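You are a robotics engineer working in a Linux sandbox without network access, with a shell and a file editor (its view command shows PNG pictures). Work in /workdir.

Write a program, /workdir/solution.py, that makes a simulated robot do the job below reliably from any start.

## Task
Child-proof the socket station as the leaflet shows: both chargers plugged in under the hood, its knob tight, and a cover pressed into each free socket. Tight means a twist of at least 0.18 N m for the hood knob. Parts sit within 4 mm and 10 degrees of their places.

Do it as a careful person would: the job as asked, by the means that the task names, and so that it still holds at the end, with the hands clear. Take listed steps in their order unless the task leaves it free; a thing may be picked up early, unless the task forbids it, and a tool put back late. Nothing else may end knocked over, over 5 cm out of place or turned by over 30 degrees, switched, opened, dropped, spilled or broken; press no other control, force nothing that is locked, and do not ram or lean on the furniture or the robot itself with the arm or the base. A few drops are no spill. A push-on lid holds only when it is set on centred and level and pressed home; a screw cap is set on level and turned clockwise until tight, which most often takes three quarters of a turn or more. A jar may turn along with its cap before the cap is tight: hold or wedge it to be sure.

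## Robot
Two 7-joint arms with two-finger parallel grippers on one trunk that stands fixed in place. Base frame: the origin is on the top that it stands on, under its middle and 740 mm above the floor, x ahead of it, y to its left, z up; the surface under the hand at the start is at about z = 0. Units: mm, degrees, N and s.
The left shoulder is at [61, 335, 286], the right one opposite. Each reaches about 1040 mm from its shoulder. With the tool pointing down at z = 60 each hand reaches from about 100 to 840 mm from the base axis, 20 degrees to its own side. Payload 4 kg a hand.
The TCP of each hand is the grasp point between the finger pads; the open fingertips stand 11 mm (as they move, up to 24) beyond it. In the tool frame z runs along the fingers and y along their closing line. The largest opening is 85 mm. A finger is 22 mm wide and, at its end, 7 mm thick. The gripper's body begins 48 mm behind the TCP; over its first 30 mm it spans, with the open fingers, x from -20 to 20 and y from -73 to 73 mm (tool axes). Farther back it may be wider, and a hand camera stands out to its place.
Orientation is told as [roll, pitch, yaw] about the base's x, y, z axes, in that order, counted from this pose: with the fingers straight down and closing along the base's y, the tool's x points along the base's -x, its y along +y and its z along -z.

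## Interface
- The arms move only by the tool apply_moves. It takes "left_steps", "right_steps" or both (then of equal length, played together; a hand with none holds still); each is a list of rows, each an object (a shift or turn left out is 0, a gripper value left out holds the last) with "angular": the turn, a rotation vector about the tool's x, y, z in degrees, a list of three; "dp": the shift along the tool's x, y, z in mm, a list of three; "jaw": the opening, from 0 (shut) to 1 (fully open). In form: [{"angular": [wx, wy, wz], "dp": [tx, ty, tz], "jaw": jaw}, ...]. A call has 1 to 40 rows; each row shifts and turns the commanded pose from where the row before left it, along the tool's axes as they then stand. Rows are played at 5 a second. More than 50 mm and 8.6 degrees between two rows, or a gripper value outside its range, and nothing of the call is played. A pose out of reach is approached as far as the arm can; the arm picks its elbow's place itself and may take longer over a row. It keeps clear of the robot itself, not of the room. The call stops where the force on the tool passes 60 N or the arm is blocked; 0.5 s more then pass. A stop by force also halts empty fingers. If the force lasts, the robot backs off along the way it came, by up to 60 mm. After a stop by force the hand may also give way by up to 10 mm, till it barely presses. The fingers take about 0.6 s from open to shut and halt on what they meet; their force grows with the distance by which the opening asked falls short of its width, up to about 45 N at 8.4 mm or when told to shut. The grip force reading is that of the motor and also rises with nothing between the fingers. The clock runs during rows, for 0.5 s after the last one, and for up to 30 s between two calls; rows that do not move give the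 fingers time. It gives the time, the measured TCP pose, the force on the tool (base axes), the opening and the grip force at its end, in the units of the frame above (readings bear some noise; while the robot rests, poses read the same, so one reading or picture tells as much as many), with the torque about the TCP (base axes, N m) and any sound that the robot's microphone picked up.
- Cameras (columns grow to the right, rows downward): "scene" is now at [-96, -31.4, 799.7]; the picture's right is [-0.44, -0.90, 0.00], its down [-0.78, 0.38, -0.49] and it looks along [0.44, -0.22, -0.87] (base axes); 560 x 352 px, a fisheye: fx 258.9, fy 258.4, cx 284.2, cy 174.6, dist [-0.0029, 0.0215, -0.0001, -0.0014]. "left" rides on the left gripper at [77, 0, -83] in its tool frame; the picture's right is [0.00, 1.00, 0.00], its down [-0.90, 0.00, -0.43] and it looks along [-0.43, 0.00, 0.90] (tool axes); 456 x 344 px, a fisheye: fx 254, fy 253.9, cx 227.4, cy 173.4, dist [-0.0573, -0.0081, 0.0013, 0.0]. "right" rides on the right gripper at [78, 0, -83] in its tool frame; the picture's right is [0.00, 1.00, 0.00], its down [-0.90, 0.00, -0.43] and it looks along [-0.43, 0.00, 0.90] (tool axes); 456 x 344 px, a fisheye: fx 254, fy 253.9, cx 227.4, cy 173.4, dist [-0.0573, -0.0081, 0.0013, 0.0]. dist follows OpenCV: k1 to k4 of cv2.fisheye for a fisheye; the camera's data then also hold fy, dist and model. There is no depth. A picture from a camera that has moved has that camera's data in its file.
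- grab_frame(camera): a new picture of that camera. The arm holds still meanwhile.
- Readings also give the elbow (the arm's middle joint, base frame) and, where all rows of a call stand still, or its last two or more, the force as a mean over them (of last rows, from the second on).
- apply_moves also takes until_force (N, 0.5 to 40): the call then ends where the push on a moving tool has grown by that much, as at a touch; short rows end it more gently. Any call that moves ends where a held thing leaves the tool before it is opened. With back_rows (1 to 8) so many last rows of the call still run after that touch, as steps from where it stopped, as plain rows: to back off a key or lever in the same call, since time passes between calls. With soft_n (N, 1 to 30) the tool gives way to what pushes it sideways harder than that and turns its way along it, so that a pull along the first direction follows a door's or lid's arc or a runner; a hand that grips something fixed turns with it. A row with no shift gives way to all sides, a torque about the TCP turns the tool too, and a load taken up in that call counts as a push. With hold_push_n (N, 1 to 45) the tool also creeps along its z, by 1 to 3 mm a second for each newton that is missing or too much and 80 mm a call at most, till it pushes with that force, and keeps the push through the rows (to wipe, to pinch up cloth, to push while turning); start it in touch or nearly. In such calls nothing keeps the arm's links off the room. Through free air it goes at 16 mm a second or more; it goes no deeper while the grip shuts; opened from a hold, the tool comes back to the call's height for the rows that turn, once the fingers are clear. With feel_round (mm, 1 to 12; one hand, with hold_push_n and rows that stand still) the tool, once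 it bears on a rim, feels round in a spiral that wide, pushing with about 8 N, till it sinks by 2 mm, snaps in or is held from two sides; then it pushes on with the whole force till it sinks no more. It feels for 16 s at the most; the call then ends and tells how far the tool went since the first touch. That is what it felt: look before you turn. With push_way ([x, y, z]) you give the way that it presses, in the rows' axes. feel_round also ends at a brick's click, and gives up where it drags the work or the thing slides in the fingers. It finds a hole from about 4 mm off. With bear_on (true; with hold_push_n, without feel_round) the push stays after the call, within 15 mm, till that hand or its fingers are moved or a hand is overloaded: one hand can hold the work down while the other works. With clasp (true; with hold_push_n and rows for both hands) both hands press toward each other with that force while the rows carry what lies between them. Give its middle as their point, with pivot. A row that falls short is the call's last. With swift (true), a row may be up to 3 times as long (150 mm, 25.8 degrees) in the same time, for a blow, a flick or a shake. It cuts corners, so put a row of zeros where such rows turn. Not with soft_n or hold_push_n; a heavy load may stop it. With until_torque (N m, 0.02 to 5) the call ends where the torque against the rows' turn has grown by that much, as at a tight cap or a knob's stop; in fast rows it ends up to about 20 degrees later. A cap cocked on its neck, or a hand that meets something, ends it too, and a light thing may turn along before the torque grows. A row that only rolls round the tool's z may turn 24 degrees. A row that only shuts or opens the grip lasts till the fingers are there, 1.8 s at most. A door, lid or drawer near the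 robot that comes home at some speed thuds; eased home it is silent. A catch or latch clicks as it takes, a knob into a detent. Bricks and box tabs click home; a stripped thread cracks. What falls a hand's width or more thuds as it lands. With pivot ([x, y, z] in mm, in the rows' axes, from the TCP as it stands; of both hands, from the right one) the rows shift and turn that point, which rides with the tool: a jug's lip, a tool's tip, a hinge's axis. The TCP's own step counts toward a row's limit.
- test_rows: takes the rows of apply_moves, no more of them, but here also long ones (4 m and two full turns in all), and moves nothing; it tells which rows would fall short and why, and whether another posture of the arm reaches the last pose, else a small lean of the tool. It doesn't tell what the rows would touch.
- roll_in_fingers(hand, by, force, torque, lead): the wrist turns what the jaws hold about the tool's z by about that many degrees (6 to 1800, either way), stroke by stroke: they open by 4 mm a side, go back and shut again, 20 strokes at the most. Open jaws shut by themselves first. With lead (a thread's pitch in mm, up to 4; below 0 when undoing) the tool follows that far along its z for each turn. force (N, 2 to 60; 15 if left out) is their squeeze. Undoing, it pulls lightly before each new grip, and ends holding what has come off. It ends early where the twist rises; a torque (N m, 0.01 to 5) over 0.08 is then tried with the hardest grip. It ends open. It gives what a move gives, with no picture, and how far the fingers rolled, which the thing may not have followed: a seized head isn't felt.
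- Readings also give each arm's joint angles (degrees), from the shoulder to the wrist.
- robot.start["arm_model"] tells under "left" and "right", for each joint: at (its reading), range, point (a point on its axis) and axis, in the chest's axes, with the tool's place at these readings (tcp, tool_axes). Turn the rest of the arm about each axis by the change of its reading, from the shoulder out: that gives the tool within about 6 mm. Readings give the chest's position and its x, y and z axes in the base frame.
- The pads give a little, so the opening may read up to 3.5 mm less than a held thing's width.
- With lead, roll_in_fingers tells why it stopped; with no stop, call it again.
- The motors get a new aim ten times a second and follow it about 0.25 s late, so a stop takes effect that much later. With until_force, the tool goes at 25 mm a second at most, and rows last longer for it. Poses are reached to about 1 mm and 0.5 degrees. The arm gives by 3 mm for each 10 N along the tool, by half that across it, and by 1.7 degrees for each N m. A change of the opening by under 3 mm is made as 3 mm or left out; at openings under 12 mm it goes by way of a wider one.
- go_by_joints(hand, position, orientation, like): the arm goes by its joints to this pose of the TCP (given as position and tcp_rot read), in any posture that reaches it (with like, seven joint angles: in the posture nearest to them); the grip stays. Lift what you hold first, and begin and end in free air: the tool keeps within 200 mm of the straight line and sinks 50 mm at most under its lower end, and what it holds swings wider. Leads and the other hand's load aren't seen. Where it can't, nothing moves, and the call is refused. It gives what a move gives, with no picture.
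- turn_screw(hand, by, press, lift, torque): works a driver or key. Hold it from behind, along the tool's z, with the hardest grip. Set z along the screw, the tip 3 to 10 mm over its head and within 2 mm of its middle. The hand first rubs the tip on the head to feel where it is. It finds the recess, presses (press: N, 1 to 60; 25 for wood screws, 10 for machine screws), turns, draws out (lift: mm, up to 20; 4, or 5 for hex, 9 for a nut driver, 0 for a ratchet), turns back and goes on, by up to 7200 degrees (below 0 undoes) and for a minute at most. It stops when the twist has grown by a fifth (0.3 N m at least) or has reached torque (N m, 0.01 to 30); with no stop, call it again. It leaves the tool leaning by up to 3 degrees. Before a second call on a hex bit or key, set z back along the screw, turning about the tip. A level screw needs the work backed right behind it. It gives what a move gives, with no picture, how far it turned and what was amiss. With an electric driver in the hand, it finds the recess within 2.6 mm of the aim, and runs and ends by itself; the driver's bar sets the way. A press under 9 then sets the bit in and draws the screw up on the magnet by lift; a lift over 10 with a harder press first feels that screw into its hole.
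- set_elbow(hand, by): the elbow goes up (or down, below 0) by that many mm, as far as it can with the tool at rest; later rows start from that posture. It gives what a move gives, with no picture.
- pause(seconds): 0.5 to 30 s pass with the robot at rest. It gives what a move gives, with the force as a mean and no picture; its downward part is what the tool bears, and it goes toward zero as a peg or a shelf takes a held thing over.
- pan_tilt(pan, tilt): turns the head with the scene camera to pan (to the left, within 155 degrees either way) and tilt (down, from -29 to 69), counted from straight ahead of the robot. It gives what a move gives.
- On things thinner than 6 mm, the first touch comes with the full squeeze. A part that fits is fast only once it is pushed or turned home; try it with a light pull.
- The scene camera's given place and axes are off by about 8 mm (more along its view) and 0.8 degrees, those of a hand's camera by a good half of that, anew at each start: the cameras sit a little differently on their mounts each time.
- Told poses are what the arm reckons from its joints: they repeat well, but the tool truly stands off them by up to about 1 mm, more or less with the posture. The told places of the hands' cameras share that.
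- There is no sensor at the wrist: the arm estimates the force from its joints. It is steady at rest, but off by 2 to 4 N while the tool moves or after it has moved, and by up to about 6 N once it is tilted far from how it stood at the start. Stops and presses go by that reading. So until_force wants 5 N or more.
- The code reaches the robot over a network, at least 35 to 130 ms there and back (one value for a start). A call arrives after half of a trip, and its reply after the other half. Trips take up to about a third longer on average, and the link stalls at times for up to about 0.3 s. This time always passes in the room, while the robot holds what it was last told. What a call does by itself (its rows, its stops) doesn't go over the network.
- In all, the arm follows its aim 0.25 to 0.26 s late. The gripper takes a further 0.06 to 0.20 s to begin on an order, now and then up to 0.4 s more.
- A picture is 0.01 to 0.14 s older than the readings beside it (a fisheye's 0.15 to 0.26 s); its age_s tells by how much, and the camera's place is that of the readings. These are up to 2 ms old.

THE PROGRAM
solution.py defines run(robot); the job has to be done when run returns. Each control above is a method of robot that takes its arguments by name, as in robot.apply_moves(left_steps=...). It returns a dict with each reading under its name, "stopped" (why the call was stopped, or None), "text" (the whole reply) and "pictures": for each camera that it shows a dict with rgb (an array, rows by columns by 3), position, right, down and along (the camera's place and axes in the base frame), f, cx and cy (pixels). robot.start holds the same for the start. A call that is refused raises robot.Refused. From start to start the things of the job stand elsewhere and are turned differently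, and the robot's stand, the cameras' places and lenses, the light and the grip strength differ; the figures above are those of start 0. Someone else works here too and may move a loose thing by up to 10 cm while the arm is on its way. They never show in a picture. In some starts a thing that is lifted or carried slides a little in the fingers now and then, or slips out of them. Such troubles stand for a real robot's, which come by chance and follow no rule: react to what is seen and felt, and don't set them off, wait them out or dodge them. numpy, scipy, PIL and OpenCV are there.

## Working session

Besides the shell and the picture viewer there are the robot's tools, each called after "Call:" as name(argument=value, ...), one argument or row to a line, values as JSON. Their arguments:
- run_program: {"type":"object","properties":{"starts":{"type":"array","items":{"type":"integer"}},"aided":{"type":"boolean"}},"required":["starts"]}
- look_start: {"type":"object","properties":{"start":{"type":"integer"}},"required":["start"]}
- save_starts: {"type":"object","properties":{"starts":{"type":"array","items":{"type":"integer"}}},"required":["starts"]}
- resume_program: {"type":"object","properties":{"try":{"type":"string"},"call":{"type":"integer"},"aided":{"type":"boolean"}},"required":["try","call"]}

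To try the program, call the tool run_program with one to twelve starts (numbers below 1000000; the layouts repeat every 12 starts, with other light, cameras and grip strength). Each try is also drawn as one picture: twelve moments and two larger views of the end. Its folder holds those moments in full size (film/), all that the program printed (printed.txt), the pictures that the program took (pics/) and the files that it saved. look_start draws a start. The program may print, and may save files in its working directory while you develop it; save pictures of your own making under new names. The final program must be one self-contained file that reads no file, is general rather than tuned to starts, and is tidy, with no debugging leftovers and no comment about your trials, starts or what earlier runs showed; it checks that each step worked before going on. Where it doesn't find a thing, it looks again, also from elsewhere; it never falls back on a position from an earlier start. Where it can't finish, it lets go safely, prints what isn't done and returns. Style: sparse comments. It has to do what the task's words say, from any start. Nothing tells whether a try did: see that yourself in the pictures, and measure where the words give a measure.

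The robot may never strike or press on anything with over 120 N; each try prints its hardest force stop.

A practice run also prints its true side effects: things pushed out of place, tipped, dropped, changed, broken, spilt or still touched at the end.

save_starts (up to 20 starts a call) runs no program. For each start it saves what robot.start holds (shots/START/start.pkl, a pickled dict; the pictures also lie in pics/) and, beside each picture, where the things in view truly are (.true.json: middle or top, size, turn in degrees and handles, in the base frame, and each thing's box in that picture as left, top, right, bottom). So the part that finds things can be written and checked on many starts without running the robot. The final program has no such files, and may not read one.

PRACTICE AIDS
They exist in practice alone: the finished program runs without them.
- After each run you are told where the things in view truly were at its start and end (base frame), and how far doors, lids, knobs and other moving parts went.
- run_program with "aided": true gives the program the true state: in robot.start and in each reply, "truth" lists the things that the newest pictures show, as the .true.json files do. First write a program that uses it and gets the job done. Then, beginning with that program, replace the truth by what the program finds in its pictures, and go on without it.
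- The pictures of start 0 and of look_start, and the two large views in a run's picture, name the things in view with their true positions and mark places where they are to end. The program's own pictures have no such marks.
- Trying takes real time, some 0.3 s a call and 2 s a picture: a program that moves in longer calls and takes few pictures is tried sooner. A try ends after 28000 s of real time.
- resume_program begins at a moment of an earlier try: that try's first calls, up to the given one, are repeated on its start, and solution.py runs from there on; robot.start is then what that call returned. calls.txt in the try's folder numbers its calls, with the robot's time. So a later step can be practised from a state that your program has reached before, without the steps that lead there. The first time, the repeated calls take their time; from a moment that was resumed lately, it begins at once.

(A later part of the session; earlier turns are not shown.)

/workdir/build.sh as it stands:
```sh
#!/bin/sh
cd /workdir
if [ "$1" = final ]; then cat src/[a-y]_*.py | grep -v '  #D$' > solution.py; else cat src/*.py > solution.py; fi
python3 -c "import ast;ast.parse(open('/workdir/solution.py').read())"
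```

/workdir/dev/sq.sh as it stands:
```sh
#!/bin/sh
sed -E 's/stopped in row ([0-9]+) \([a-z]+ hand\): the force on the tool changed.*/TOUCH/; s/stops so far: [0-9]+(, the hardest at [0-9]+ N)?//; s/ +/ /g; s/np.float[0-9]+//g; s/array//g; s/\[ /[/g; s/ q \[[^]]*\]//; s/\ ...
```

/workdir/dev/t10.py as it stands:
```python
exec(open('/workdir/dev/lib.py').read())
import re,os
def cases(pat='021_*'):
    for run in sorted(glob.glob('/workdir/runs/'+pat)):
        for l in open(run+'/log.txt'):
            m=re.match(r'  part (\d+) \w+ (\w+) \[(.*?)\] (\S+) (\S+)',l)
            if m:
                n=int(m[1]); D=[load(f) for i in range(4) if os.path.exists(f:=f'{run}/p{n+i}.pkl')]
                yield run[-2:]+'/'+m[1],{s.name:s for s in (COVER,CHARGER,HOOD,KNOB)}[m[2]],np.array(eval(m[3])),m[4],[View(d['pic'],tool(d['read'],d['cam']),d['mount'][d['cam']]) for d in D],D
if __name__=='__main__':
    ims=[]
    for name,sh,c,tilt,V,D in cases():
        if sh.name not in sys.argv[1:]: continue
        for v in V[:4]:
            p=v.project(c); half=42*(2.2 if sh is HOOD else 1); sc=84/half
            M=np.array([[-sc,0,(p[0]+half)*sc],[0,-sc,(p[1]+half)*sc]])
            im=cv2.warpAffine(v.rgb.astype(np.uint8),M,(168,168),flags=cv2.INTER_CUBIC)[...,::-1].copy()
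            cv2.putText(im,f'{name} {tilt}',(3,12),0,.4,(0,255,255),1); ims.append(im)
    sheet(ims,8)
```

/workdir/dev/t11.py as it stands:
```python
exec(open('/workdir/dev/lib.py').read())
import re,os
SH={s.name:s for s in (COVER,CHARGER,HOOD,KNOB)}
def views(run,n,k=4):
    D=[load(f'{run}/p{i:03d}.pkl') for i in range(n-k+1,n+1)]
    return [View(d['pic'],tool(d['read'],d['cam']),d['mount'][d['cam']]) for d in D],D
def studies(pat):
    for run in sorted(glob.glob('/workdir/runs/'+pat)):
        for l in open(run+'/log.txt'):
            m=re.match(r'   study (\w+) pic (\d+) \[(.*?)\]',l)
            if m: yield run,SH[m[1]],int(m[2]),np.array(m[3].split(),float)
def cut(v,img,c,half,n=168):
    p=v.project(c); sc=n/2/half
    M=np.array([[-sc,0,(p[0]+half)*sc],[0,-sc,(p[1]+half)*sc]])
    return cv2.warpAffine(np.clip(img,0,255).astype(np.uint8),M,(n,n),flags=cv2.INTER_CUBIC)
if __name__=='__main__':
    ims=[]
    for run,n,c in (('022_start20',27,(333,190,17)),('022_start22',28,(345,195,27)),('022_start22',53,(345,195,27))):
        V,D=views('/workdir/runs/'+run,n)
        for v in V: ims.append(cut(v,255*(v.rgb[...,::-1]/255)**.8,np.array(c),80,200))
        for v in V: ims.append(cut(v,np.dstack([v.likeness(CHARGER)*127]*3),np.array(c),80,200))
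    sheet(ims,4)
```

```bash
cd /workdir && cat src/f_work.py
```

```text
class Handling(Station):
    """Taking parts up, passing them on and putting them down."""

    def taking(self, arm, thing, grips, skip):
        """The cost of taking the thing with each of the grips."""
        poses = thing.T @ grips
        slope = abs(poses[:, 2, 1])
        return (self.effort(arm, poses, GRIPS[thing.shape].opening, 70, skip) + self.glare(poses)
                + np.where(slope < 0.4, (slope / 0.05) ** 2, np.inf))

    def relocate(self, view, thing):
        """Finds the thing again and tells how far it has moved."""
        before = thing.T
        if thing.state == "fallen":
            T = self.stand(view, thing.shape, before)
        else:
            self.loose.remove(thing)
            self.take_stock(view)
            near = [t for t in self.loose if t.shape is thing.shape and t.state == "standing"
                    and (not t.shape.blades or apart(t.T, before) < 30)]
            T = None
            if near:
                self.loose[self.loose.index(near[0])] = thing
                turn = wrap(yaw_of(near[0].T) - yaw_of(before), 180) * (thing.shape is not KNOB)
                T, thing.state = pose(near[0].T[:3, 3], yaw_of(before) + turn), "standing"
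        if T is None:
            self.doubted.append(thing)
            raise Trouble(f"the {thing.shape.name} is not where it was")
        thing.T = T
        return apart(before, T) + norm(turn_between(before, T))

    def pick(self, arm, thing, choices):
        """Takes the thing with the cheapest of the grips that `choices` gives."""
        failed = []
        self.make_way(arm)
        arm.jaw(GRIPS[thing.shape].opening)
        for _ in range(10):
            grips, costs = choices()
            costs = costs + sum(30 * (norm((thing.T @ grips)[:, :3, 0] - way) < 0.3) for way in failed)
            if not np.isfinite(costs.min()):
                break
            choice = grips[costs.argmin()]
            print("   grip", desc(choice @ DOWN), costs.min())  #D
            with suppress(Blocked):
                self.travel(arm, raised(thing.T @ choice, 70))
                if self.relocate(arm.look(), thing) > 10:
                    continue
                if arm.reaches(thing.T @ choice) and self.close_on(arm, thing, choice):
                    return
            failed.append((thing.T @ choice)[:3, 0])
        self.doubted.append(thing)
        raise Trouble(f"the {thing.shape.name} could not be taken")

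    def close_on(self, arm, thing, choice):
        shape, goal = thing.shape, thing.T @ choice
        up = frame(goal[:3, 1], [0, 0, 1])[:3, 2]
        arm.slide(shifted(goal, up * (45 if thing.state == "fallen" else 30)))
        arm.push(goal, 5, until_force=10)
        arrived = norm(arm.measured[:3, 3] - goal[:3, 3]) < 2.5
        T = self.stand(arm.look(), shape, thing.T) if arrived and thing.state == "standing" else thing.T
        if arrived and T is not None and apart(T, thing.T) < 3:
            width = self.grasp(arm, Thing(shape, T, thing.state))
            if arm.held:
                self.loose.remove(thing)
                if thing.state == "standing":
                    arm.bias = inv(self.sight_load(arm, [arm.look()], (0,))) @ arm.held.T
            elif shape is CHARGER and thing.state == "fallen" and 32 < width < 38:
                # Its two sides look alike; the width tells that they were mixed up.
                thing.T = thing.T @ pose(yaw=90)
        arm.push(shifted(arm.aim, 24 * up), 6)
        arm.slide(raised(arm.aim, 40))
        return bool(arm.held)

    @staticmethod
    def grasp(arm, thing):
        """Shuts the fingers on the thing, which the pads centre and square, and keeps it if it
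        is as wide as it should be. Gives the width."""
        shape = thing.shape
        T = inv(arm.measured) @ thing.T @ pose(shape.middle)
        across = T[1, :3]
        line = unit(across * [1, 1, 0]) if shape.round else np.sign(across) * (abs(across) == abs(across).max())
        arm.jaw(0)
        width = arm.read("width")
        if abs(width - norm(line * shape.size)) > (1.2 if shape is CHARGER else 3):
            arm.jaw(GRIPS[shape].opening)
        else:
            T[:3, :3] = Rotation.align_vectors([0, 1, 0], T[:3, :3] @ line)[0].as_matrix() @ T[:3, :3]
            arm.held = Thing(shape, shifted(T, [0, -T[1, 3], 0]) @ pose(-shape.middle), thing.state)
            arm.bias = np.eye(4)
        return width

    def meetings(self, giver, taker, grip):
        """Poses in the air at which one hand can take the part from the other, with their cost."""
        turns = np.tile(np.eye(4), (2500, 1, 1))
        turns[:, :3, :3] = Rotation.random(len(turns), random_state=0).as_matrix()
        poses = np.vstack([shifted(turns, [x, 0, z]) for x, z in ((380, 190), (420, 240), (330, 300))])
        costs = poses[:, 2, 3] / 50
        for arm, tools in ((giver, giver.carrying(poses)), (taker, poses @ grip)):
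            wrists = apply(tools, [0, 0, -arm.links[2]])[:, 0]
            costs = costs + arm.strain(tools) + arm.strain(tools @ pose([0, 0, -90]))
            costs = costs + beyond(-arm.side * wrists[:, 1], -220, 40) + beyond(-wrists[:, 2], -230, 20)
        best = np.argsort(costs)[:40]
        poses, costs = poses[best], costs[best]
        for tools in (giver.carrying(poses), poses @ grip):
            costs = costs + beyond(-self.gaps(tools, hand_spheres(85)).min(1), -50, 8)
        return poses, costs

    def meet(self, giver, taker, onward):
        """Brings both hands together in the air, and gives the grip that the taker is to have."""
        shape = giver.held.shape
        passing = take_over_costs(shape, inv(giver.held.T)) + onward
        if np.isinf(passing.min()):
            raise Trouble(f"the {shape.name} has to be laid down another way")
        best = np.argsort(passing)[:6]
        grips = grips_on(shape)[0][best]
        poses, costs = map(np.array, zip(*[self.meetings(giver, taker, grip) for grip in grips]))
        costs = (costs + passing[best, None]).ravel()
        taker.jaw(GRIPS[shape].opening)
        for _ in range(5):
            i = self.go_to_one(giver, giver.carrying(np.vstack(poses)), costs)
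            grip, costs[i] = grips[i // poses.shape[1]], np.inf
            print("   meeting", desc(grip @ DOWN), costs.min(), passing[best[i // poses.shape[1]]], desc(giver.load))  #D
            with suppress(Blocked):
                taker.swing(giver.load @ grip @ pose([0, 0, -90]))
                return grip
        raise Blocked("the hands cannot meet")

    def hand_over(self, giver, taker, onward):
        """Passes the part to the other hand, which takes it the right way up. `onward` is what
        each of its grips would cost afterwards."""
        shape, grip = giver.held.shape, self.meet(giver, taker, onward)
        try:
            for back, slides in ((45, (0, 8, 16)), (0, (0,))):
                views = [giver.look(), taker.look()]
                before = giver.load  #D
                giver.held.T = self.sight_load(giver, views, slides)
                T, support = fit(views, shape, giver.load, (2, 2, 2, 2, 2, 0 if shape.round else 2), (5, 3, 2), giver.load)
                print("   offered pic", STATE["pics"], desc(inv(before) @ T), round(support, 2), truth_of(shape, T))  #D
                if taker.push(T @ grip @ pose([0, 0, -back]), 6, until_force=12):
                    raise Trouble("the hands got in each other's way")
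            self.grasp(taker, Thing(shape, T, "fallen"))
            if not taker.held:
                raise Trouble(f"the other hand missed the {shape.name}")
            giver.held = None
            giver.jaw(GRIPS[shape].opening + 6)
        finally:
            empty = taker if giver.held else giver
            empty.push(empty.aim @ pose([0, 0, -90]), 10)
            self.stow(empty)
            taker.parked = empty is taker

    def room(self, points, skip=None):
        """The free space round points on the table; the arms' columns need a wider berth."""
        things = [t for t in self.obstacles(skip) if t.shape is not TABLE]
        return np.min([t.distance(points) - 50 * (t.shape in (COLUMN, LEAFLET)) for t in things], 0)

    def put_down(self, arm):
        """Lays the held part on a free spot of the table, turned so that it is easy to take again."""
        shape = arm.held.shape
        spots = np.array([[x, y, 0] for x in range(200, 380, 20) for y in range(-300, 320, 20)], float)
        rests = np.array([pose(spot, turn) @ shifted(T, -T[:3, 3]) for spot in spots[np.argsort(-self.room(spots))[:3]]
                          for turn in ANY_TURN for T in (arm.load, DOWN @ arm.held.T)])
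        rests[:, 2, 3] -= apply(rests, np.vstack([shape.corners, *shape.prongs]))[..., 2].min(1)
        grips, tilt = grips_on(shape)
        again = [min(50, *(self.taking(arm, Thing(shape, T), grips, None) + tilt)) for T in rests]
        poses = arm.carrying(rests)
        costs = np.minimum(self.effort(arm, poses, GRIPS[shape].opening), 200) + arm.strain(raised(poses, 40))
        self.go_to_one(arm, raised(poses, 40), costs + again)
        arm.push(raised(arm.aim, -60), 5, until_force=7)
        self.let_go(arm)

    def nudge(self, thing):
        """Pushes a part that cannot be gripped, with the shut fingers, to where it has more room."""
        reach = norm(thing.shape.size[:2]) / 2 + 14
        ways = list(itertools.product(ANY_TURN, (0, 90, 180, 270), (25, 70, 120)))

        def along(share, more):
            return np.array([pose(thing.centre, turn) @ pose([share * far + more, 0, fingertip(0) - 2], spin) @ DOWN
                             for turn, spin, far in ways])

        starts, ends = along(0, -reach), along(1, 0)
        landing = raised(along(1, reach - 14), -fingertip(0))[:, :3, 3]
        room = self.room(landing, thing)
        costs = [self.effort(arm, starts, 0, 60) + beyond(-room, -50, 8) + norm(landing - thing.centre) / 30
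                 + np.max([self.effort(arm, along(share, 0), 0, 60, thing) for share in np.linspace(0, 1, 5)], 0)
                 for arm in self.arms]
        arm, costs = min(zip(self.arms, costs), key=lambda option: option[1].min())
        self.make_way(arm)
        arm.jaw(0)
        i = self.go_to_one(arm, raised(starts, 60), costs)
        print("   nudge", desc(starts[i] @ DOWN), ends[i][:3, 3], costs[i])  #D
        if not arm.push(starts[i], 5, until_force=8):
            arm.push(ends[i], 4, until_force=10)

    @staticmethod
    def let_go(arm):
        shape, arm.held = arm.held.shape, None
        arm.jaw(GRIPS[shape].opening)
        arm.slide(raised(arm.aim, 60), 15)

    @staticmethod
    def sight_load(arm, views, slides):
        """How the held part seems to sit in the fingers, if it has slid by about one of `slides`.
        One that was upright all the time can only have slid down its axis."""
        shape, tool = arm.held.shape, arm.measured
        if arm.held.state == "standing":
            axes, ways = frame(tool[:3, 1], arm.load[:3, 2]), [-arm.load[:3, 2]]
            slack = (0.05, 0.3, 5, 0, 0, 0) if shape.round else (0.7, 0.3, 5, 0, 4, 0)
        else:
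            axes, ways = tool, [(tool @ pose(pitch=way))[:3, 2] for way in range(0, 360, 45)]
            slack = (3, 0.3, 3, 0, 3, 0)
        shifts = np.unique([slide * way + 0.0 for slide in slides for way in ways], axis=0)
        fits = [fit(views, shape, shifted(arm.load, shift), slack, (8, 5, 3), axes) for shift in shifts]
        return inv(tool) @ max(fits, key=lambda f: f[1])[0]


class Job(Handling):
    """Takes the parts one by one and fits them."""

    def free_seats(self, shape):
        return [seat for seat in self.seats if seat.shape is shape and not seat.filled]

    def placing(self, arm, seat, grips, skip=None):
        """The cost of setting a part into the seat with each of the grips."""
        flips = [pose(yaw=turn) for turn in range(0, 360, 90 if seat.shape is KNOB else 180)]
        opening = GRIPS[seat.shape].opening
        return np.min([self.effort(arm, self.place_of(seat) @ flip @ grips, opening, 60, skip) for flip in flips], 0)

    def options(self, arm, thing, seats):
        """For each seat, the cost of each proper grip on the thing with this arm."""
        grips, tilt = grips_on(thing.shape)
        cost = self.taking(arm, thing, grips, thing) + tilt
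        return [cost + self.placing(arm, seat, grips, thing) for seat in seats]

    def plan(self, shape):
        """The next part of this shape to take, its seat, the arm for it and the cost."""
        seats = self.free_seats(shape)
        things = [thing for thing in self.loose if thing.shape is shape]
        things = [thing for thing in things if thing.state == "fallen"][:1] or things
        if not things:
            raise Trouble(f"no loose {shape.name} is in sight")
        costs = np.array([[np.min(self.options(arm, t, seats), 1) for t in things] for arm in self.arms])
        costs = np.minimum(costs, 1000) + np.array([arm.parked for arm in self.arms])[:, None, None]
        best, arms = costs.min(0), costs.argmin(0)
        i, k = min(zip(*linear_sum_assignment(best)), key=lambda p: best[p] + 5 * self.arms[arms[p]].parked)
        print("   plan", shape.name, things[i].T[:2, 3], self.place_of(seats[k])[:2, 3], costs[:, i, k])  #D
        return things[i], seats[k], self.arms[arms[i, k]], best[i, k]

    def fetch(self, shape):
        """Gets a part into a hand the right way up. Gives the arm and the part's seat."""
        thing, seat, arm, cost = self.plan(shape)
        if cost > (45 if thing.state == "fallen" else 500):
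            taker = self.fetch_with_both(thing, cost)
            if taker:
                grip = inv(taker.held.T)[None]
                return taker, min(self.free_seats(shape), key=lambda seat: self.placing(taker, seat, grip)[0])
            if cost > 500:
                self.nudge(thing)
                raise Trouble(f"the {shape.name} lay where it could not be gripped")
        self.pick(arm, thing, lambda: (grips_on(shape)[0], self.options(arm, thing, [seat])[0]))
        return arm, seat

    def fetch_with_both(self, thing, limit):
        """One hand takes the thing as it lies and passes it on, if that costs less than `limit`."""
        def holds(giver, onward):
            grips, tilt = holds_on(thing)
            passing = [min(*take_over_costs(thing.shape, grip) + onward, 100) for grip in grips]
            return grips, self.taking(giver, thing, grips, None) + tilt + passing

        plans, proper = [], grips_on(thing.shape)[0]
        for giver, taker in (self.arms, self.arms[::-1]):
            onward = np.min([self.placing(taker, seat, proper, thing) for seat in self.free_seats(thing.shape)], 0)
            plans.append((holds(giver, onward)[1].min(), giver, taker, onward))
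        print("   holds", [plan[0] for plan in plans])  #D
        cost, giver, taker, onward = min(plans, key=lambda plan: plan[0])
        if cost >= limit:
            return None
        self.pick(giver, thing, lambda: holds(giver, onward))
        self.hand_over(giver, taker, onward)
        return taker

    def line_up(self, arm, seat, height):
        """Brings the held part over its seat, measures both, and gives the pose it is to end in."""
        flips = np.array([pose(yaw=turn) for turn in (ANY_TURN if seat.shape is KNOB else (0, 180))])
        poses = arm.carrying(self.place_of(seat, arm) @ flips)
        costs = self.effort(arm, poses, GRIPS[seat.shape].opening, height) + self.glare(poses)
        flip = flips[self.go_to_one(arm, raised(poses, height), costs)]
        view = arm.look()
        before = arm.held.T  #D
        arm.held.T = self.sight_load(arm, [view], (0, 5, 10, 15)) @ arm.bias
        face, count = refine_face(view, arm.faces[seat.block], self.pitches[seat.block])
        print("   in hand", desc(inv(before) @ arm.held.T), truth_of(seat.shape, arm.load), "face", desc(inv(arm.faces[seat.block]) @ face)[[0, 1, 5]], count)  #D
        return face @ seat.local @ flip

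    @staticmethod
    def touch_down(arm, place, start, end, force):
        """Lowers the held part over `place` till it meets something, and gives its height."""
        arm.push(arm.carrying(raised(place, start)), 10)
        arm.push(arm.carrying(raised(place, end)), 2.5, until_force=force)
        return arm.load[2, 3] - place[2, 3]

    def gauge(self, arm, seat, place, gripped):
        """Stands the blades on the face beside their slots, to tell how far the part has slid
        from the pose in which it was gripped."""
        blades = seat.shape.blades
        beside = shifted(place, self.faces[seat.block][:3, :2] @ (np.sign(seat.local[:2, 3]) * [SLOT, 5]))
        miss = self.touch_down(arm, beside, blades + 10, blades - 9, 10) - blades
        if miss < -7:
            raise Trouble(f"the {seat.shape.name} is not held as it should be")
        slid = (arm.measured @ gripped)[2, 3] - place[2, 3] - blades
        tipped = norm(turn_between(gripped, arm.held.T))
        print("   gauge miss", round(miss, 1), "slid", round(slid, 1), "tipped", round(tipped, 1))  #D
        if abs(slid) < 0.9 and tipped < 2.5 and apart(arm.measured @ gripped, arm.load) < 4:
            arm.held.T = gripped
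            arm.shift_load([0, 0, -slid])
            slid = tipped = 0
        else:
            ray = apply(arm.load, seat.shape.middle)[0] - apply(arm.measured, HAND_CAMERA)[0]
            arm.shift_load(-miss * ray / min(ray[2], -0.5 * norm(ray)) if miss else 0)
        arm.push(raised(arm.aim, 4), 4)
        return abs(slid) + tipped

    def feel_for_slots(self, arm, place, search):
        """Probes till the blades are well in the slots. Breaks off if the part slides in the fingers."""
        blades = arm.held.shape.blades
        for _ in range(60):
            probe = search.best()
            trial = place @ pose([*probe[:2], 0], probe[2])
            rest = arm.force
            depth = blades - self.touch_down(arm, trial, blades + 3, blades - 11, 11)
            first = depth  #D
            for force in (14, 18):
                if 2.2 < depth < 5.5:
                    arm.bear_down(force, rest)
                    depth = blades + place[2, 3] - arm.load[2, 3]
            print("   probe", probe, round(first, 1), round(depth, 1))  #D
            if depth > 4:
                return True
            arm.push(arm.carrying(raised(trial, blades + (6 if depth > 1.2 else 3))), 5)
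            if depth < -1.2:
                return False
            search.rule_out(probe, depth > 1.2)
        raise Trouble(f"the {arm.held.shape.name}'s blades did not find the slots")

    @staticmethod
    def press(arm, rest):
        """Pushes ever harder till it snaps in, then eases off. Tells whether it did."""
        snapped = any(arm.bear_down(force, rest) for force in (18, 24, 29, 34, 39, 44, 48, 52, 52))
        arm.push(shifted(arm.aim, (arm.measured - arm.aim)[:3, 3]), 6)
        return snapped

    def plug_in(self, arm, seat):
        shape, doubt = seat.shape, 4 * (arm.held.state == "fallen")
        for _ in range(3):
            gripped = arm.held.T
            place = self.line_up(arm, seat, shape.blades + (40 if shape is COVER else 55))
            rest = arm.force
            slid = self.gauge(arm, seat, place, gripped)
            doubt += min(slid, 5)
            if self.feel_for_slots(arm, place, Search(0.9 + 0.1 * doubt, 1.2 + 1.5 * doubt * shape.round)):
                break
            arm.slide(raised(arm.aim, 20))
        else:
            raise Trouble(f"the {shape.name} keeps sliding in the fingers")
        snapped = not doubt and self.press(arm, rest)
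        self.let_go(arm)
        if self.height_in_seat(arm, seat) > 3 or not snapped:
            self.press_top(arm, seat)

    def press_top(self, arm, seat):
        """Presses a part home with the shut fingertips and feels that it is down."""
        top = raised(self.place_of(seat, arm), seat.shape.size[2] + fingertip(0))
        poses = np.array([top @ pose(yaw=turn) @ DOWN for turn in ANY_TURN])
        costs = self.effort(arm, poses, 0, 40) + norm(poses[:, :3, 0] - arm.aim[:3, 0])
        arm.jaw(0)
        goal = poses[self.go_to_one(arm, raised(poses, 40), costs)]
        arm.slide(raised(goal, 20), 10)
        rest = arm.force
        arm.push(raised(goal, -2), 2.5, until_force=10)
        first = arm.measured[2, 3] - goal[2, 3]  #D
        snapped = self.press(arm, rest)
        left = arm.measured[2, 3] - goal[2, 3]
        print("   press top", round(first, 1), snapped, round(left, 1))  #D
        arm.slide(raised(goal, 60))
        if not snapped and abs(left) > 1.5:
            raise Trouble(f"the {seat.shape.name} did not go home")

    def put_over_stud(self, arm, seat, clear, down):
        """Lowers the hood or knob from the height at which it clears the stud to under `down`."""
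        place = self.line_up(arm, seat, clear + 22)
        search = Search(1.2)
        for _ in range(20):
            probe = search.best()
            trial = place @ pose([*probe[:2], 0])
            height = self.touch_down(arm, trial, clear + 6, -5, 8)
            print("   stud", probe, round(height, 1))  #D
            if height < down:
                return height
            arm.push(raised(arm.aim, 5), 5)
            search.rule_out(probe)
        raise Trouble(f"the {seat.shape.name} did not go down over the stud")

    def set_hood(self, arm, seat):
        self.put_over_stud(arm, seat, STUD_TOP, 7)
        self.let_go(arm)
        if abs(self.height_in_seat(arm, seat)) > 5:
            raise Trouble("the hood does not sit on the block")

    def screw_knob(self, arm, seat):
        height = self.put_over_stud(arm, seat, STUD_TOP - HOOD.size[2], 8.5)
        opening = GRIPS[KNOB].opening
        if arm.held.T[2, 2] > -0.9995 or norm(arm.held.T[:2, 3]) > 1 or abs(height - 5.8) > 1.5:
            self.let_go(arm)
            grips, tilt = grips_on(KNOB)
            poses = raised(self.place_of(seat, arm), 5.8) @ grips[tilt == 0]
            goal = poses[self.go_to_one(arm, raised(poses, 40), self.effort(arm, poses, opening, 40) + self.glare(poses))]
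            if arm.push(goal, 4, until_force=10):
                raise Trouble("the knob is not on its stud")
        arm.held = None
        for _ in range(7):
            arm.roll(720, torque=KNOB_TORQUE, lead=1.0)
            if "rose to the torque" in arm.reply["text"] and self.twist_felt(arm) > 0.2:
                break
        else:
            raise Trouble("the knob did not get tight")
        arm.slide(raised(arm.aim, 60), 15)
        if self.height_in_seat(arm, seat) > 3:
            raise Trouble("the knob is tight but not down on the hood")

    @staticmethod
    def twist_felt(arm):
        """Turns the knob a little further in the hardest grip, and gives the twist that this takes."""
        arm.jaw(0)
        twists = []
        for _ in range(4):
            arm.push(arm.aim @ pose(yaw=2), 5)
            twists.append(arm.read("moment")[2])
        arm.jaw(GRIPS[KNOB].opening)
        print("   twists", twists)  #D
        return np.mean(twists[1:])

    def height_in_seat(self, arm, seat):
        """Looks whether the part stands at its seat, and gives its height over it."""
        place, view = self.place_of(seat, arm), arm.look()
        slack = (1, 1, 4, 0, 0, 0 if seat.shape.round else 4)
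        T, support = max((fit([view], seat.shape, raised(place, h), slack) for h in (0, 8)), key=lambda f: f[1])
        print("   sits", seat.shape.name, desc(inv(place) @ T), round(support, 2), truth_of(seat.shape, T))  #D
        if support < 0.3 or apart(T, place) > 5:
            raise Trouble(f"the {seat.shape.name} is not in its place")
        return T[2, 3] - place[2, 3]

    def fit_one(self, shape):
        arm, seat = self.fetch(shape)
        if shape.blades:
            self.plug_in(arm, seat)
        elif shape is HOOD:
            self.set_hood(arm, seat)
        else:
            self.screw_knob(arm, seat)
        seat.filled = True

    def withdraw(self):
        """Lifts the hands off the work and empties them. Gives where the last one was."""
        last = None
        for arm in self.arms:
            if not arm.parked:
                arm.aim = arm.measured
                last = arm.aim[:3, 3]
                arm.push(raised(arm.aim, np.clip(150 - last[2], 0, 50)), 10)
                if arm.held:
                    self.put_down(arm)
                    last = arm.aim[:3, 3]
        return last

    def fit_all(self, shape):
        setbacks, upset = 0, False
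        while self.free_seats(shape):
            try:
                if upset:
                    self.survey(shape, self.withdraw())
                self.fit_one(shape)
                upset = False
            except Trouble as why:
                print(f"Setback: {why}.")
                dump(self)  #D
                setbacks, upset = setbacks + 1, True
                if setbacks > (24 if shape is COVER else 12):
                    raise

    def work(self):
        self.find_station()
        self.survey(CHARGER)
        for shape in (CHARGER, COVER, HOOD, KNOB):
            self.fit_all(shape)

    def clear_hands(self):
        self.withdraw()
        for arm in sorted(self.arms, key=lambda arm: arm.parked):
            self.park(arm)


def run(robot):
    job = Job(robot)
    for step in (job.work, job.clear_hands):
        try:
            step()
        except (Trouble, robot.Refused) as why:
            print(f"Stopped: {why}.")
    left = [seat.shape.name for seat in job.seats if not seat.filled] if job.seats else ["all parts"]
    print(f"Not fitted: {', '.join(left)}." if left else "The station is child-proofed.")
```

```bash
cd /workdir && cat src/z_debug.py dev/drop.py dev/sum.sh dev/lg.sh; ls runs | tail -5; nproc
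```

```text
np.set_printoptions(precision=2, suppress=True, linewidth=200)
STATE = {"truth": None, "n": 0, "pics": 0}


_print = print


def print(*a):
    with open("log.txt", "a") as f:
        _print(*a, file=f)
    if not str(a[0]).startswith(("#", "  ")):
        _print(*a)


def desc(T):
    return np.r_[T[:3, 3], Rotation.from_matrix(T[:3, :3]).as_euler("xyz", degrees=True)].round(2)


def truth_of(shape, T):
    t = [t for t in STATE["truth"] or [] if shape.name in t["name"].split()[-1]]
    if not t:
        return ""
    c = apply(T, [0, 0, (shape.size[2] - shape.blades) / 2])[0]
    t = min(t, key=lambda t: norm(np.array(t["centre"]) - c))
    return f"| mine-true {(c - t['centre']).round(1)} yaw {t['yaw']} tilt {t['tilt']}"


def log(arm, tag, T):
    r = arm.reply
    extra = [l[:220] for l in r["text"].split("\n") if l and not l.startswith(("left_", "right_", "left joints", "right joints", "time", "chest", "head", "stops so far"))]
    if tag == "look":
        print(f"#{STATE['n']} look {arm.name[0]} pic {STATE['pics']}")
        return
    print(f"#{STATE['n']} {r['time']:.0f}s {tag} {arm.name[0]}", desc(T @ DOWN).round(), "err", (arm.measured - T)[:3, 3].round(1), turn_between(T, arm.measured).round(1),
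          "F", np.round(arm.read("contact_force")), "w", arm.read("width"), "q", np.round(arm.read("joint angles"))[[2, 3, 6]], *extra)


def dump(job):
    import pickle
    pack = lambda ts: [(t.shape.name, t.T, t.state) for t in ts if t]
    pickle.dump({"loose": pack(job.loose), "rails": pack(job.rails), "leaflet": pack([job.leaflet]), "faces": job.faces, "pitches": job.pitches,
                 "filled": [s.filled for s in job.seats], "head_error": job.head_error, "start": {k: v for k, v in job.robot.start.items() if k not in ("pictures", "truth")},
                 "arms": [(a.mount, a.faces, a.parked, a.aim, pack([a.held]), a.bias) for a in job.arms]}, open(f"s{STATE['n']:04d}.pkl", "wb"))


class Spy:
    def __init__(self, robot):
        self._r = robot

    def __getattr__(self, name):
        f = getattr(self._r, name)
        if name in ("start", "Refused"):
            return f

        def call(**kw):
            STATE["n"] += 1
            try:
                out = f(**kw)
            except self._r.Refused as why:
                print("   blocked", why, kw if name == "go_by_joints" else name)
                raise
            if "left_position" in out:
                STATE["last"] = {k: v for k, v in out.items() if k != "pictures"}
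            if name == "grab_frame":
                import pickle
                STATE["truth"] = out.get("truth")
                STATE["pics"] += 1
                job = STATE["job"]
                pickle.dump({"cam": kw["camera"], "pic": out["pictures"][kw["camera"]], "read": STATE["last"], "truth": out.get("truth"),
                             "mount": {a.name: a.mount for a in job.arms}, "faces": {a.name: dict(a.faces) for a in job.arms},
                             "held": {a.name: (a.held.shape.name, a.held.T) for a in job.arms if a.held}}, open(f"p{STATE['pics']:03d}.pkl", "wb"))
            return out
        return call


_run, _init = run, Job.__init__


def _spy_init(self, robot):
    STATE["job"] = self
    _init(self, robot)


Job.__init__ = _spy_init


def run(robot):
    STATE.update(truth=None, n=0, pics=0, last={k: v for k, v in robot.start.items() if k != "pictures"})
    _run(Spy(robot))


DROPS = {}
_line_up = Job.line_up


def _dropping(self, arm, seat, height):
    k = seat.shape.name
    rng = STATE.setdefault("rng", np.random.default_rng(int(self.robot.start["pictures"]["scene"]["rgb"].sum()) % 100000))
    DROPS[k] = DROPS.get(k, 0) + 1
    if DROPS[k] in {"charger": (1,), "cover": (1, 4, 7), "hood": (1,), "knob": (1,)}[k]:
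        a, b = arm.aim[:3, 3], self.place_of(seat)[:3, 3]
        spot = a + (b - a) * rng.uniform(0.2, 1.1)
        poses = np.array([pose([*spot[:2], rng.uniform(110, 160) + 40 * (k in ("hood", "knob"))], y, rng.uniform(-10, 45)) @ DOWN for y in ANY_TURN])
        self.go_to_one(arm, poses, self.effort(arm, poses, 60) + rng.uniform(0, 5, len(poses)))
        arm.jaw(arm.read("width") + 8)
        self.robot.pause(seconds=1)
        arm.jaw(0)
        arm.check_grip()
    return _line_up(self, arm, seat, height)


Job.line_up = _dropping
#!/bin/sh
# sum.sh RUN [width]: the main events of each start
for d in /workdir/runs/$1*; do echo "== $d"; awk '/^#[0-9]+/{n=$1} /^(Setback|Stopped|Not fitted|The station|Traceback|   study|   holds|   meeting|   offered|   blocked|   nudge)/{print n, $0} /^   gauge/{if ($5>0.9||$5<-0.9||$7>2.5) print n,$0} /^   probe/{k++} /^   sits/{if(k>2) print n, "probes",k; k=0}' $d/log.txt | /workdir/dev/sq.sh ${2:-170}; done
#!/bin/sh
# lg.sh run from to : compact log between call numbers
awk -v a=$2 -v b=$3 '/^#[0-9]+/{n=substr($1,2)+0} n>=a&&n<=b' /workdir/runs/$1*/log.txt | sed -E 's/stopped in row ([0-9]+) \([a-z]+ hand\): the force on the tool changed[^;]*;.*tool got/TOUCH/; s/stops so far: [0-9]+(, the hardest at [0-9]+ N)?//; s/ +/ /g; s/np.float[0-9]+//g; s/array//g; s/\[ /[/g' | cut -c1-${4:-200}
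024_start22
025_start20
025_start22
025_start25
025_start27
2
```

```bash
cd /workdir && ./build.sh && cat dev/t12.py | head -50 && (time OMP_NUM_THREADS=1 timeout 550 python3 dev/t12.py '025_*' true 2>&1 | tail -40 | cut -c1-200)
```

```text
exec(open('/workdir/dev/t11.py').read().split("if __name__")[0])
exec(open('/workdir/dev/t10.py').read().split("if __name__")[0].replace("exec(open('/workdir/dev/lib.py').read())",""))
import time
from multiprocessing import Pool
def world(D,sh,c):
    th=[Thing(BLOCK,pose([270,89,0])),Thing(BLOCK,pose([270,-210,0])),Thing(POST,pose([270,123,34]))]; same=[]; me=None; seen=set()
    for d in D:
        for t in d['truth']:
            k=t['name'].split()[-1]; p=np.array(t['centre']); key=(k,*p)
            if key in seen: continue
            seen.add(key)
            if k==sh.name and norm(p-c)<32 and (me is None or norm(p-c)<norm(np.array(me['centre'])-c)): me=t; continue
            if k=='rail': th.append(Thing(RAIL,pose([*p[:2],0],t['yaw']+90)))
            elif k in SH and t['tilt']<3:
                s=SH[k]; T=Thing(s,pose(p-[0,0,(s.size[2]-s.blades)/2],t['yaw']+90*(k=='hood')))
                (same if s is sh else th).append(T)
    return th,same,me
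def one(case):
    name,shn,c,V,D=case; sh=SH[shn]; th,same,me=world(D,sh,c); t0=time.time()
    for v in V:
        s=unit(v.eye-c); v.hide([t for t in th if 0<t.distance(c+s)<t.distance(c)<120]+same)
    T,sup=find_fallen(V,sh,c)
    tilt=np.degrees(np.arccos(np.clip(T[2,2],-1,1))); m=apply(T,[0,0,(sh.size[2]-sh.blades)/2])[0]
    txt=f"{name} {shn} sup {sup:.2f} tilt {tilt:.0f} yaw {yaw_of(T):.0f} xz {T[2,0]:.1f} "+(f"| err {(m-me['centre']).round(1)} tilt {me['tilt']} yaw {me['yaw']}" if me else "| none")+f" {time.time()-t0:.0f}s"
    return txt,name,T
def all_cases(args):
    out=[]
    if 'old' in args: out+=[(n,sh.name,c+[3,-4,0],V,D) for n,sh,c,t,V,D in cases()]
    for pat in [a for a in args if a[0]=='0']:
        out+=[(run[-11:].replace('_start','/')+f'/{n}',sh.name,p,*views(run,n)) for run,sh,n,p in studies(pat)]
    only=[a for a in args if a in SH]
    return [c for c in out if not only or c[1] in only]
if __name__=='__main__':
    C=all_cases(sys.argv[1:])
    if 'false' in sys.argv: C=[c for c in C if not world(c[4],SH[c[1]],c[2])[2]][:10]
    if 'true' in sys.argv: C=[c for c in C if world(c[4],SH[c[1]],c[2])[2]]
    cv2.setNumThreads(0)
    with Pool(2) as P:
        for txt,n,T in P.imap(one,C): print(txt,flush=True)
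025/22/27 charger sup 0.78 tilt 91 yaw -18 xz -1.0 | err [0.4 0.2 0.6] tilt 90 yaw 50.0 4s
025/22/37 charger sup 0.74 tilt 89 yaw -46 xz -1.0 | err [-0.1 -0.4  0.2] tilt 90 yaw 120.0 4s
025/22/58 cover sup 0.81 tilt 92 yaw -95 xz -1.0 | err [ 0.9 -0.5  0.4] tilt 92 yaw -93.0 3s
025/22/67 cover sup 0.88 tilt 180 yaw 180 xz 0.0 | err [ 1.  -0.  -0.6] tilt 180 yaw -2.0 3s
025/22/92 cover sup 0.82 tilt 180 yaw 71 xz 0.0 | err [ 0.3 -0.3 -0.7] tilt 180 yaw -111.0 3s
025/22/115 cover sup 0.89 tilt 39 yaw 172 xz 0.0 | err [0.9 0.2 0. ] tilt 39 yaw -8.0 3s
025/22/133 hood sup 0.77 tilt 89 yaw -4 xz 0.0 | err [ 0.4  0.6 -0.6] tilt 90 yaw 95.0 3s
025/22/150 knob sup 0.79 tilt 177 yaw 163 xz -0.0 | err [ 0.9  0.2 -0. ] tilt 180 yaw 135.0 2s
025/25/39 charger sup 0.62 tilt 63 yaw 92 xz 0.8 | err [0.4 0.3 0.7] tilt 63 yaw -90.0 4s
025/25/50 charger sup 0.69 tilt 60 yaw -90 xz -0.7 | err [-0.2  1.1 -0.4] tilt 60 yaw -90.0 4s
025/27/28 charger sup 0.22 tilt 111 yaw -11 xz -0.0 | err [-13.3  -6.1   5.5] tilt 90 yaw 174.0 4s
025/27/79 charger sup 0.32 tilt 148 yaw -110 xz -0.5 | err [ -7.  -12.2  13.5] tilt 90 yaw 174.0 4s
025/27/150 charger sup 0.75 tilt 91 yaw -4 xz -1.0 | err [-1.6 -0.1  0.3] tilt 90 yaw 174.0 4s
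025/27/158 charger sup 0.71 tilt 92 yaw 2 xz -1.0 | err [-0.9  0.1  0.3] tilt 90 yaw 163.0 4s
025/27/166 charger sup 0.79 tilt 91 yaw 137 xz 1.0 | err [-0.5  0.   0.2] tilt 90 yaw 163.0 4s
025/27/174 charger sup 0.80 tilt 91 yaw 7 xz -1.0 | err [-1.1 -0.4  0.3] tilt 90 yaw 164.0 4s
025/27/184 charger sup 0.93 tilt 90 yaw 69 xz 1.0 | err [-0.5  1.1  0.3] tilt 90 yaw -75.0 4s
025/27/213 cover sup 0.89 tilt 46 yaw 30 xz -0.1 | err [-0.2 -0.6 -1. ] tilt 46 yaw 34.0 3s
025/27/223 cover sup 0.88 tilt 180 yaw -47 xz 0.0 | err [ 0.5 -1.4 -0.3] tilt 180 yaw -47.0 3s
025/27/233 cover sup 0.92 tilt 180 yaw 165 xz -0.0 | err [-0.4 -1.4 -0.4] tilt 180 yaw -16.0 3s
025/27/256 cover sup 0.74 tilt 179 yaw 163 xz -0.0 | err [-0.8 -1.4  0. ] tilt 180 yaw 163.0 3s
025/27/270 cover sup 0.94 tilt 0 yaw 115 xz -0.0 | err [ 0.1 -1.1 -0.8] tilt 0 yaw -60.0 3s
025/27/289 hood sup 0.91 tilt 25 yaw -65 xz -0.4 | err [-0.1 -1.3 -0.5] tilt 25 yaw 21.0 3s
025/27/302 knob sup 0.84 tilt 180 yaw 173 xz 0.0 | err [ 1.4 -0.8  0.4] tilt 180 yaw 11.0 2s
real	0m40.635s
user	1m15.541s
sys	0m1.836s
```

Call:
run_program(
  starts=[0,3,5,12,13,15,17],
)

```text
start 0: the program ran to its end; ended at 814 s after 407 calls; force stops 1, the hardest at 75 N; side effects: none; picture: runs/026_start0/film.png
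truly, at the start (base frame, mm): charger hood middle [371.0, 318.0, 25.0], turned -106.0 degrees; wall charger middle [343.0, 223.0, 34.0], turned -82.0 degrees; wall charger middle [287.0, 215.0, 34.0], turned -82.0 degrees; socket cover middle [232.0, 208.0, 21.0], turned -82.0 degrees; socket cover middle [176.0, 200.0, 21.0], turned -82.0 degrees; socket cover middle [306.0, -402.0, 21.0], turned -123.0 degrees; socket cover middle [259.0, -372.0, 21.0], turned -123.0 degrees; socket cover middle [212.0, -341.0, 21.0], turned -123.0 degrees; socket cover middle [165.0, -310.0, 21.0], turned -123.0 degrees; hood knob middle [77.0, 180.0, 9.0], turned 156.0 degrees; socket leaflet middle [557.0, -97.0, 133.0], turned -85.0 degrees; plug rail middle [260.0, 212.0, 11.0], turned -82.0 degrees; plug rail middle [236.0, -356.0, 11.0], turned -123.0 degrees
truly, at the end (base frame, mm): charger hood middle [271.0, 123.0, 59.0], turned -90.0 degrees; wall charger middle [300.0, 123.0, 46.0], turned 0.0 degrees; wall charger middle [240.0, 123.0, 46.0], turned -180.0 degrees; socket cover middle [240.0, 55.0, 33.0], turned -1.0 degrees; socket cover middle [300.0, 55.0, 33.0], turned 0.0 degrees; socket cover middle [300.0, -180.0, 33.0], turned 0.0 degrees; socket cover middle [240.0, -180.0, 33.0], turned 0.0 degrees; socket cover middle [240.0, -240.0, 33.0], turned 0.0 degrees; socket cover middle [300.0, -240.0, 33.0], turned -179.0 degrees; hood knob middle [270.0, 123.0, 93.0], turned 145.0 degrees
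The station is child-proofed.

start 3: the program ran to its end; ended at 847 s after 439 calls; force stops 0; side effects: none; picture: runs/026_start3/film.png
truly, at the start (base frame, mm): charger hood middle [361.0, 313.0, 25.0], turned -81.0 degrees; wall charger middle [346.0, 234.0, 34.0], turned -92.0 degrees; wall charger middle [290.0, 236.0, 34.0], turned -92.0 degrees; socket cover middle [234.0, 238.0, 21.0], turned -92.0 degrees; socket cover middle [178.0, 239.0, 21.0], turned -92.0 degrees; socket cover middle [362.0, -376.0, 21.0], turned -101.0 degrees; socket cover middle [307.0, -366.0, 21.0], turned -101.0 degrees; socket cover middle [252.0, -355.0, 21.0], turned -101.0 degrees; socket cover middle [197.0, -344.0, 21.0], turned -101.0 degrees; hood knob middle [187.0, 346.0, 9.0], turned 143.0 degrees; socket leaflet middle [558.0, -114.0, 133.0], turned -94.0 degrees; plug rail middle [262.0, 237.0, 11.0], turned -92.0 degrees; plug rail middle [280.0, -360.0, 11.0], turned -101.0 degrees
truly, at the end (base frame, mm): charger hood middle [271.0, 123.0, 59.0], turned -90.0 degrees; wall charger middle [240.0, 123.0, 46.0], turned 180.0 degrees; wall charger middle [300.0, 123.0, 46.0], turned 180.0 degrees; socket cover middle [240.0, 55.0, 33.0], turned -1.0 degrees; socket cover middle [300.0, -180.0, 33.0], turned 1.0 degrees; socket cover middle [300.0, 55.0, 33.0], turned 0.0 degrees; socket cover middle [300.0, -240.0, 33.0], turned 0.0 degrees; socket cover middle [240.0, -240.0, 33.0], turned -1.0 degrees; socket cover middle [240.0, -180.0, 33.0], turned 0.0 degrees; hood knob middle [270.0, 123.0, 93.0], turned 150.0 degrees
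The station is child-proofed.

start 5: the program ran to its end; ended at 882 s after 473 calls; force stops 0; side effects: none; picture: runs/026_start5/film.png
truly, at the start (base frame, mm): charger hood middle [395.0, 266.0, 25.0], turned -108.0 degrees; wall charger middle [260.0, 230.0, 34.0], turned -77.0 degrees; wall charger middle [205.0, 218.0, 34.0], turned -77.0 degrees; socket cover middle [151.0, 205.0, 21.0], turned -77.0 degrees; socket cover middle [96.0, 193.0, 21.0], turned -77.0 degrees; socket cover middle [323.0, -401.0, 21.0], turned -100.0 degrees; socket cover middle [268.0, -391.0, 21.0], turned -100.0 degrees; socket cover middle [213.0, -381.0, 21.0], turned -100.0 degrees; socket cover middle [158.0, -371.0, 21.0], turned -100.0 degrees; hood knob middle [207.0, 329.0, 9.0], turned 170.0 degrees; socket leaflet middle [534.0, -36.0, 133.0], turned -84.0 degrees; plug rail middle [241.0, -386.0, 11.0], turned -100.0 degrees; plug rail middle [178.0, 212.0, 11.0], turned -77.0 degrees
truly, at the end (base frame, mm): charger hood middle [270.0, 122.0, 59.0], turned -90.0 degrees; wall charger middle [240.0, 123.0, 46.0], turned 180.0 degrees; wall charger middle [300.0, 123.0, 46.0], turned 180.0 degrees; socket cover middle [300.0, 55.0, 33.0], turned -1.0 degrees; socket cover middle [240.0, 55.0, 33.0], turned 0.0 degrees; socket cover middle [300.0, -180.0, 33.0], turned 0.0 degrees; socket cover middle [300.0, -240.0, 33.0], turned 0.0 degrees; socket cover middle [240.0, -240.0, 33.0], turned 0.0 degrees; socket cover middle [240.0, -180.0, 33.0], turned -180.0 degrees; hood knob middle [270.0, 123.0, 93.0], turned 17.0 degrees
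The station is child-proofed.

start 12: the program ran to its end; ended at 883 s after 440 calls; force stops 0; side effects: none; picture: runs/026_start12/film.png
truly, at the start (base frame, mm): charger hood middle [371.0, 318.0, 25.0], turned -106.0 degrees; wall charger middle [343.0, 223.0, 34.0], turned -82.0 degrees; wall charger middle [287.0, 215.0, 34.0], turned -82.0 degrees; socket cover middle [232.0, 208.0, 21.0], turned -82.0 degrees; socket cover middle [176.0, 200.0, 21.0], turned -82.0 degrees; socket cover middle [306.0, -402.0, 21.0], turned -123.0 degrees; socket cover middle [259.0, -372.0, 21.0], turned -123.0 degrees; socket cover middle [212.0, -341.0, 21.0], turned -123.0 degrees; socket cover middle [165.0, -310.0, 21.0], turned -123.0 degrees; hood knob middle [77.0, 180.0, 9.0], turned 156.0 degrees; socket leaflet middle [557.0, -97.0, 133.0], turned -85.0 degrees; plug rail middle [260.0, 212.0, 11.0], turned -82.0 degrees; plug rail middle [236.0, -356.0, 11.0], turned -123.0 degrees
truly, at the end (base frame, mm): charger hood middle [271.0, 123.0, 59.0], turned -90.0 degrees; wall charger middle [300.0, 123.0, 46.0], turned 0.0 degrees; wall charger middle [240.0, 123.0, 46.0], turned -180.0 degrees; socket cover middle [300.0, -180.0, 33.0], turned 0.0 degrees; socket cover middle [300.0, 55.0, 33.0], turned 0.0 degrees; socket cover middle [240.0, 55.0, 33.0], turned 0.0 degrees; socket cover middle [240.0, -180.0, 34.0], turned 0.0 degrees; socket cover middle [240.0, -240.0, 33.0], turned 1.0 degrees; socket cover middle [300.0, -240.0, 33.0], turned -179.0 degrees; hood knob middle [270.0, 123.0, 93.0], turned 146.0 degrees
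Setback: the charger is not where it was.
The station is child-proofed.

start 13: the program ran to its end; ended at 1176 s after 597 calls; force stops 0; side effects: none; picture: runs/026_start13/film.png
truly, at the start (base frame, mm): charger hood middle [379.0, 328.0, 25.0], turned -95.0 degrees; wall charger middle [342.0, 212.0, 34.0], turned -96.0 degrees; wall charger middle [287.0, 218.0, 34.0], turned -96.0 degrees; socket cover middle [231.0, 223.0, 21.0], turned -96.0 degrees; socket cover middle [175.0, 229.0, 21.0], turned -96.0 degrees; socket cover middle [358.0, -336.0, 21.0], turned -88.0 degrees; socket cover middle [302.0, -338.0, 21.0], turned -88.0 degrees; socket cover middle [246.0, -340.0, 21.0], turned -88.0 degrees; socket cover middle [191.0, -342.0, 21.0], turned -88.0 degrees; hood knob middle [289.0, 311.0, 9.0], turned 172.0 degrees; socket leaflet middle [561.0, 24.0, 133.0], turned -85.0 degrees; plug rail middle [274.0, -339.0, 11.0], turned -88.0 degrees; plug rail middle [259.0, 221.0, 11.0], turned -96.0 degrees
truly, at the end (base frame, mm): charger hood middle [271.0, 123.0, 59.0], turned -90.0 degrees; wall charger middle [240.0, 123.0, 46.0], turned -180.0 degrees; wall charger middle [300.0, 123.0, 46.0], turned 180.0 degrees; socket cover middle [240.0, 55.0, 33.0], turned 180.0 degrees; socket cover middle [300.0, -180.0, 32.0], turned -179.0 degrees; socket cover middle [300.0, 55.0, 33.0], turned 0.0 degrees; socket cover middle [300.0, -240.0, 33.0], turned -1.0 degrees; socket cover middle [240.0, -240.0, 33.0], turned -1.0 degrees; socket cover middle [240.0, -180.0, 33.0], turned 180.0 degrees; hood knob middle [270.0, 123.0, 93.0], turned 56.0 degrees
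Setback: the cover slipped out of the fingers.
Setback: the cover slipped out of the fingers.
The station is child-proofed.

start 15: the program ran to its end; ended at 832 s after 414 calls; force stops 0; side effects: none; picture: runs/026_start15/film.png
truly, at the start (base frame, mm): charger hood middle [361.0, 313.0, 25.0], turned -81.0 degrees; wall charger middle [346.0, 234.0, 34.0], turned -92.0 degrees; wall charger middle [290.0, 236.0, 34.0], turned -92.0 degrees; socket cover middle [234.0, 238.0, 21.0], turned -92.0 degrees; socket cover middle [178.0, 239.0, 21.0], turned -92.0 degrees; socket cover middle [362.0, -376.0, 21.0], turned -101.0 degrees; socket cover middle [307.0, -366.0, 21.0], turned -101.0 degrees; socket cover middle [252.0, -355.0, 21.0], turned -101.0 degrees; socket cover middle [197.0, -344.0, 21.0], turned -101.0 degrees; hood knob middle [187.0, 346.0, 9.0], turned 143.0 degrees; socket leaflet middle [558.0, -114.0, 133.0], turned -94.0 degrees; plug rail middle [280.0, -360.0, 11.0], turned -101.0 degrees; plug rail middle [262.0, 237.0, 11.0], turned -92.0 degrees
truly, at the end (base frame, mm): charger hood middle [271.0, 122.0, 59.0], turned -90.0 degrees; wall charger middle [240.0, 123.0, 46.0], turned 180.0 degrees; wall charger middle [300.0, 123.0, 46.0], turned 180.0 degrees; socket cover middle [240.0, 55.0, 33.0], turned 0.0 degrees; socket cover middle [300.0, -180.0, 33.0], turned 0.0 degrees; socket cover middle [300.0, 55.0, 33.0], turned 0.0 degrees; socket cover middle [300.0, -240.0, 33.0], turned 0.0 degrees; socket cover middle [240.0, -240.0, 33.0], turned 0.0 degrees; socket cover middle [240.0, -180.0, 33.0], turned 0.0 degrees; hood knob middle [270.0, 123.0, 93.0], turned 142.0 degrees
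The station is child-proofed.

start 17: the program ran to its end; ended at 878 s after 458 calls; force stops 0; side effects: none; picture: runs/026_start17/film.png
truly, at the start (base frame, mm): charger hood middle [395.0, 266.0, 25.0], turned -108.0 degrees; wall charger middle [260.0, 230.0, 34.0], turned -77.0 degrees; wall charger middle [205.0, 218.0, 34.0], turned -77.0 degrees; socket cover middle [151.0, 205.0, 21.0], turned -77.0 degrees; socket cover middle [96.0, 193.0, 21.0], turned -77.0 degrees; socket cover middle [323.0, -401.0, 21.0], turned -100.0 degrees; socket cover middle [268.0, -391.0, 21.0], turned -100.0 degrees; socket cover middle [213.0, -381.0, 21.0], turned -100.0 degrees; socket cover middle [158.0, -371.0, 21.0], turned -100.0 degrees; hood knob middle [207.0, 329.0, 9.0], turned 170.0 degrees; socket leaflet middle [534.0, -36.0, 133.0], turned -84.0 degrees; plug rail middle [241.0, -386.0, 11.0], turned -100.0 degrees; plug rail middle [178.0, 212.0, 11.0], turned -77.0 degrees
truly, at the end (base frame, mm): charger hood middle [270.0, 122.0, 59.0], turned -90.0 degrees; wall charger middle [240.0, 123.0, 46.0], turned 179.0 degrees; wall charger middle [300.0, 123.0, 46.0], turned 180.0 degrees; socket cover middle [300.0, 55.0, 33.0], turned 0.0 degrees; socket cover middle [240.0, 55.0, 33.0], turned 0.0 degrees; socket cover middle [300.0, -180.0, 33.0], turned -1.0 degrees; socket cover middle [300.0, -240.0, 33.0], turned 1.0 degrees; socket cover middle [240.0, -240.0, 33.0], turned 0.0 degrees; socket cover middle [240.0, -180.0, 33.0], turned -180.0 degrees; hood knob middle [270.0, 123.0, 93.0], turned 22.0 degrees
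Setback: the cover slipped out of the fingers.
The station is child-proofed.
```

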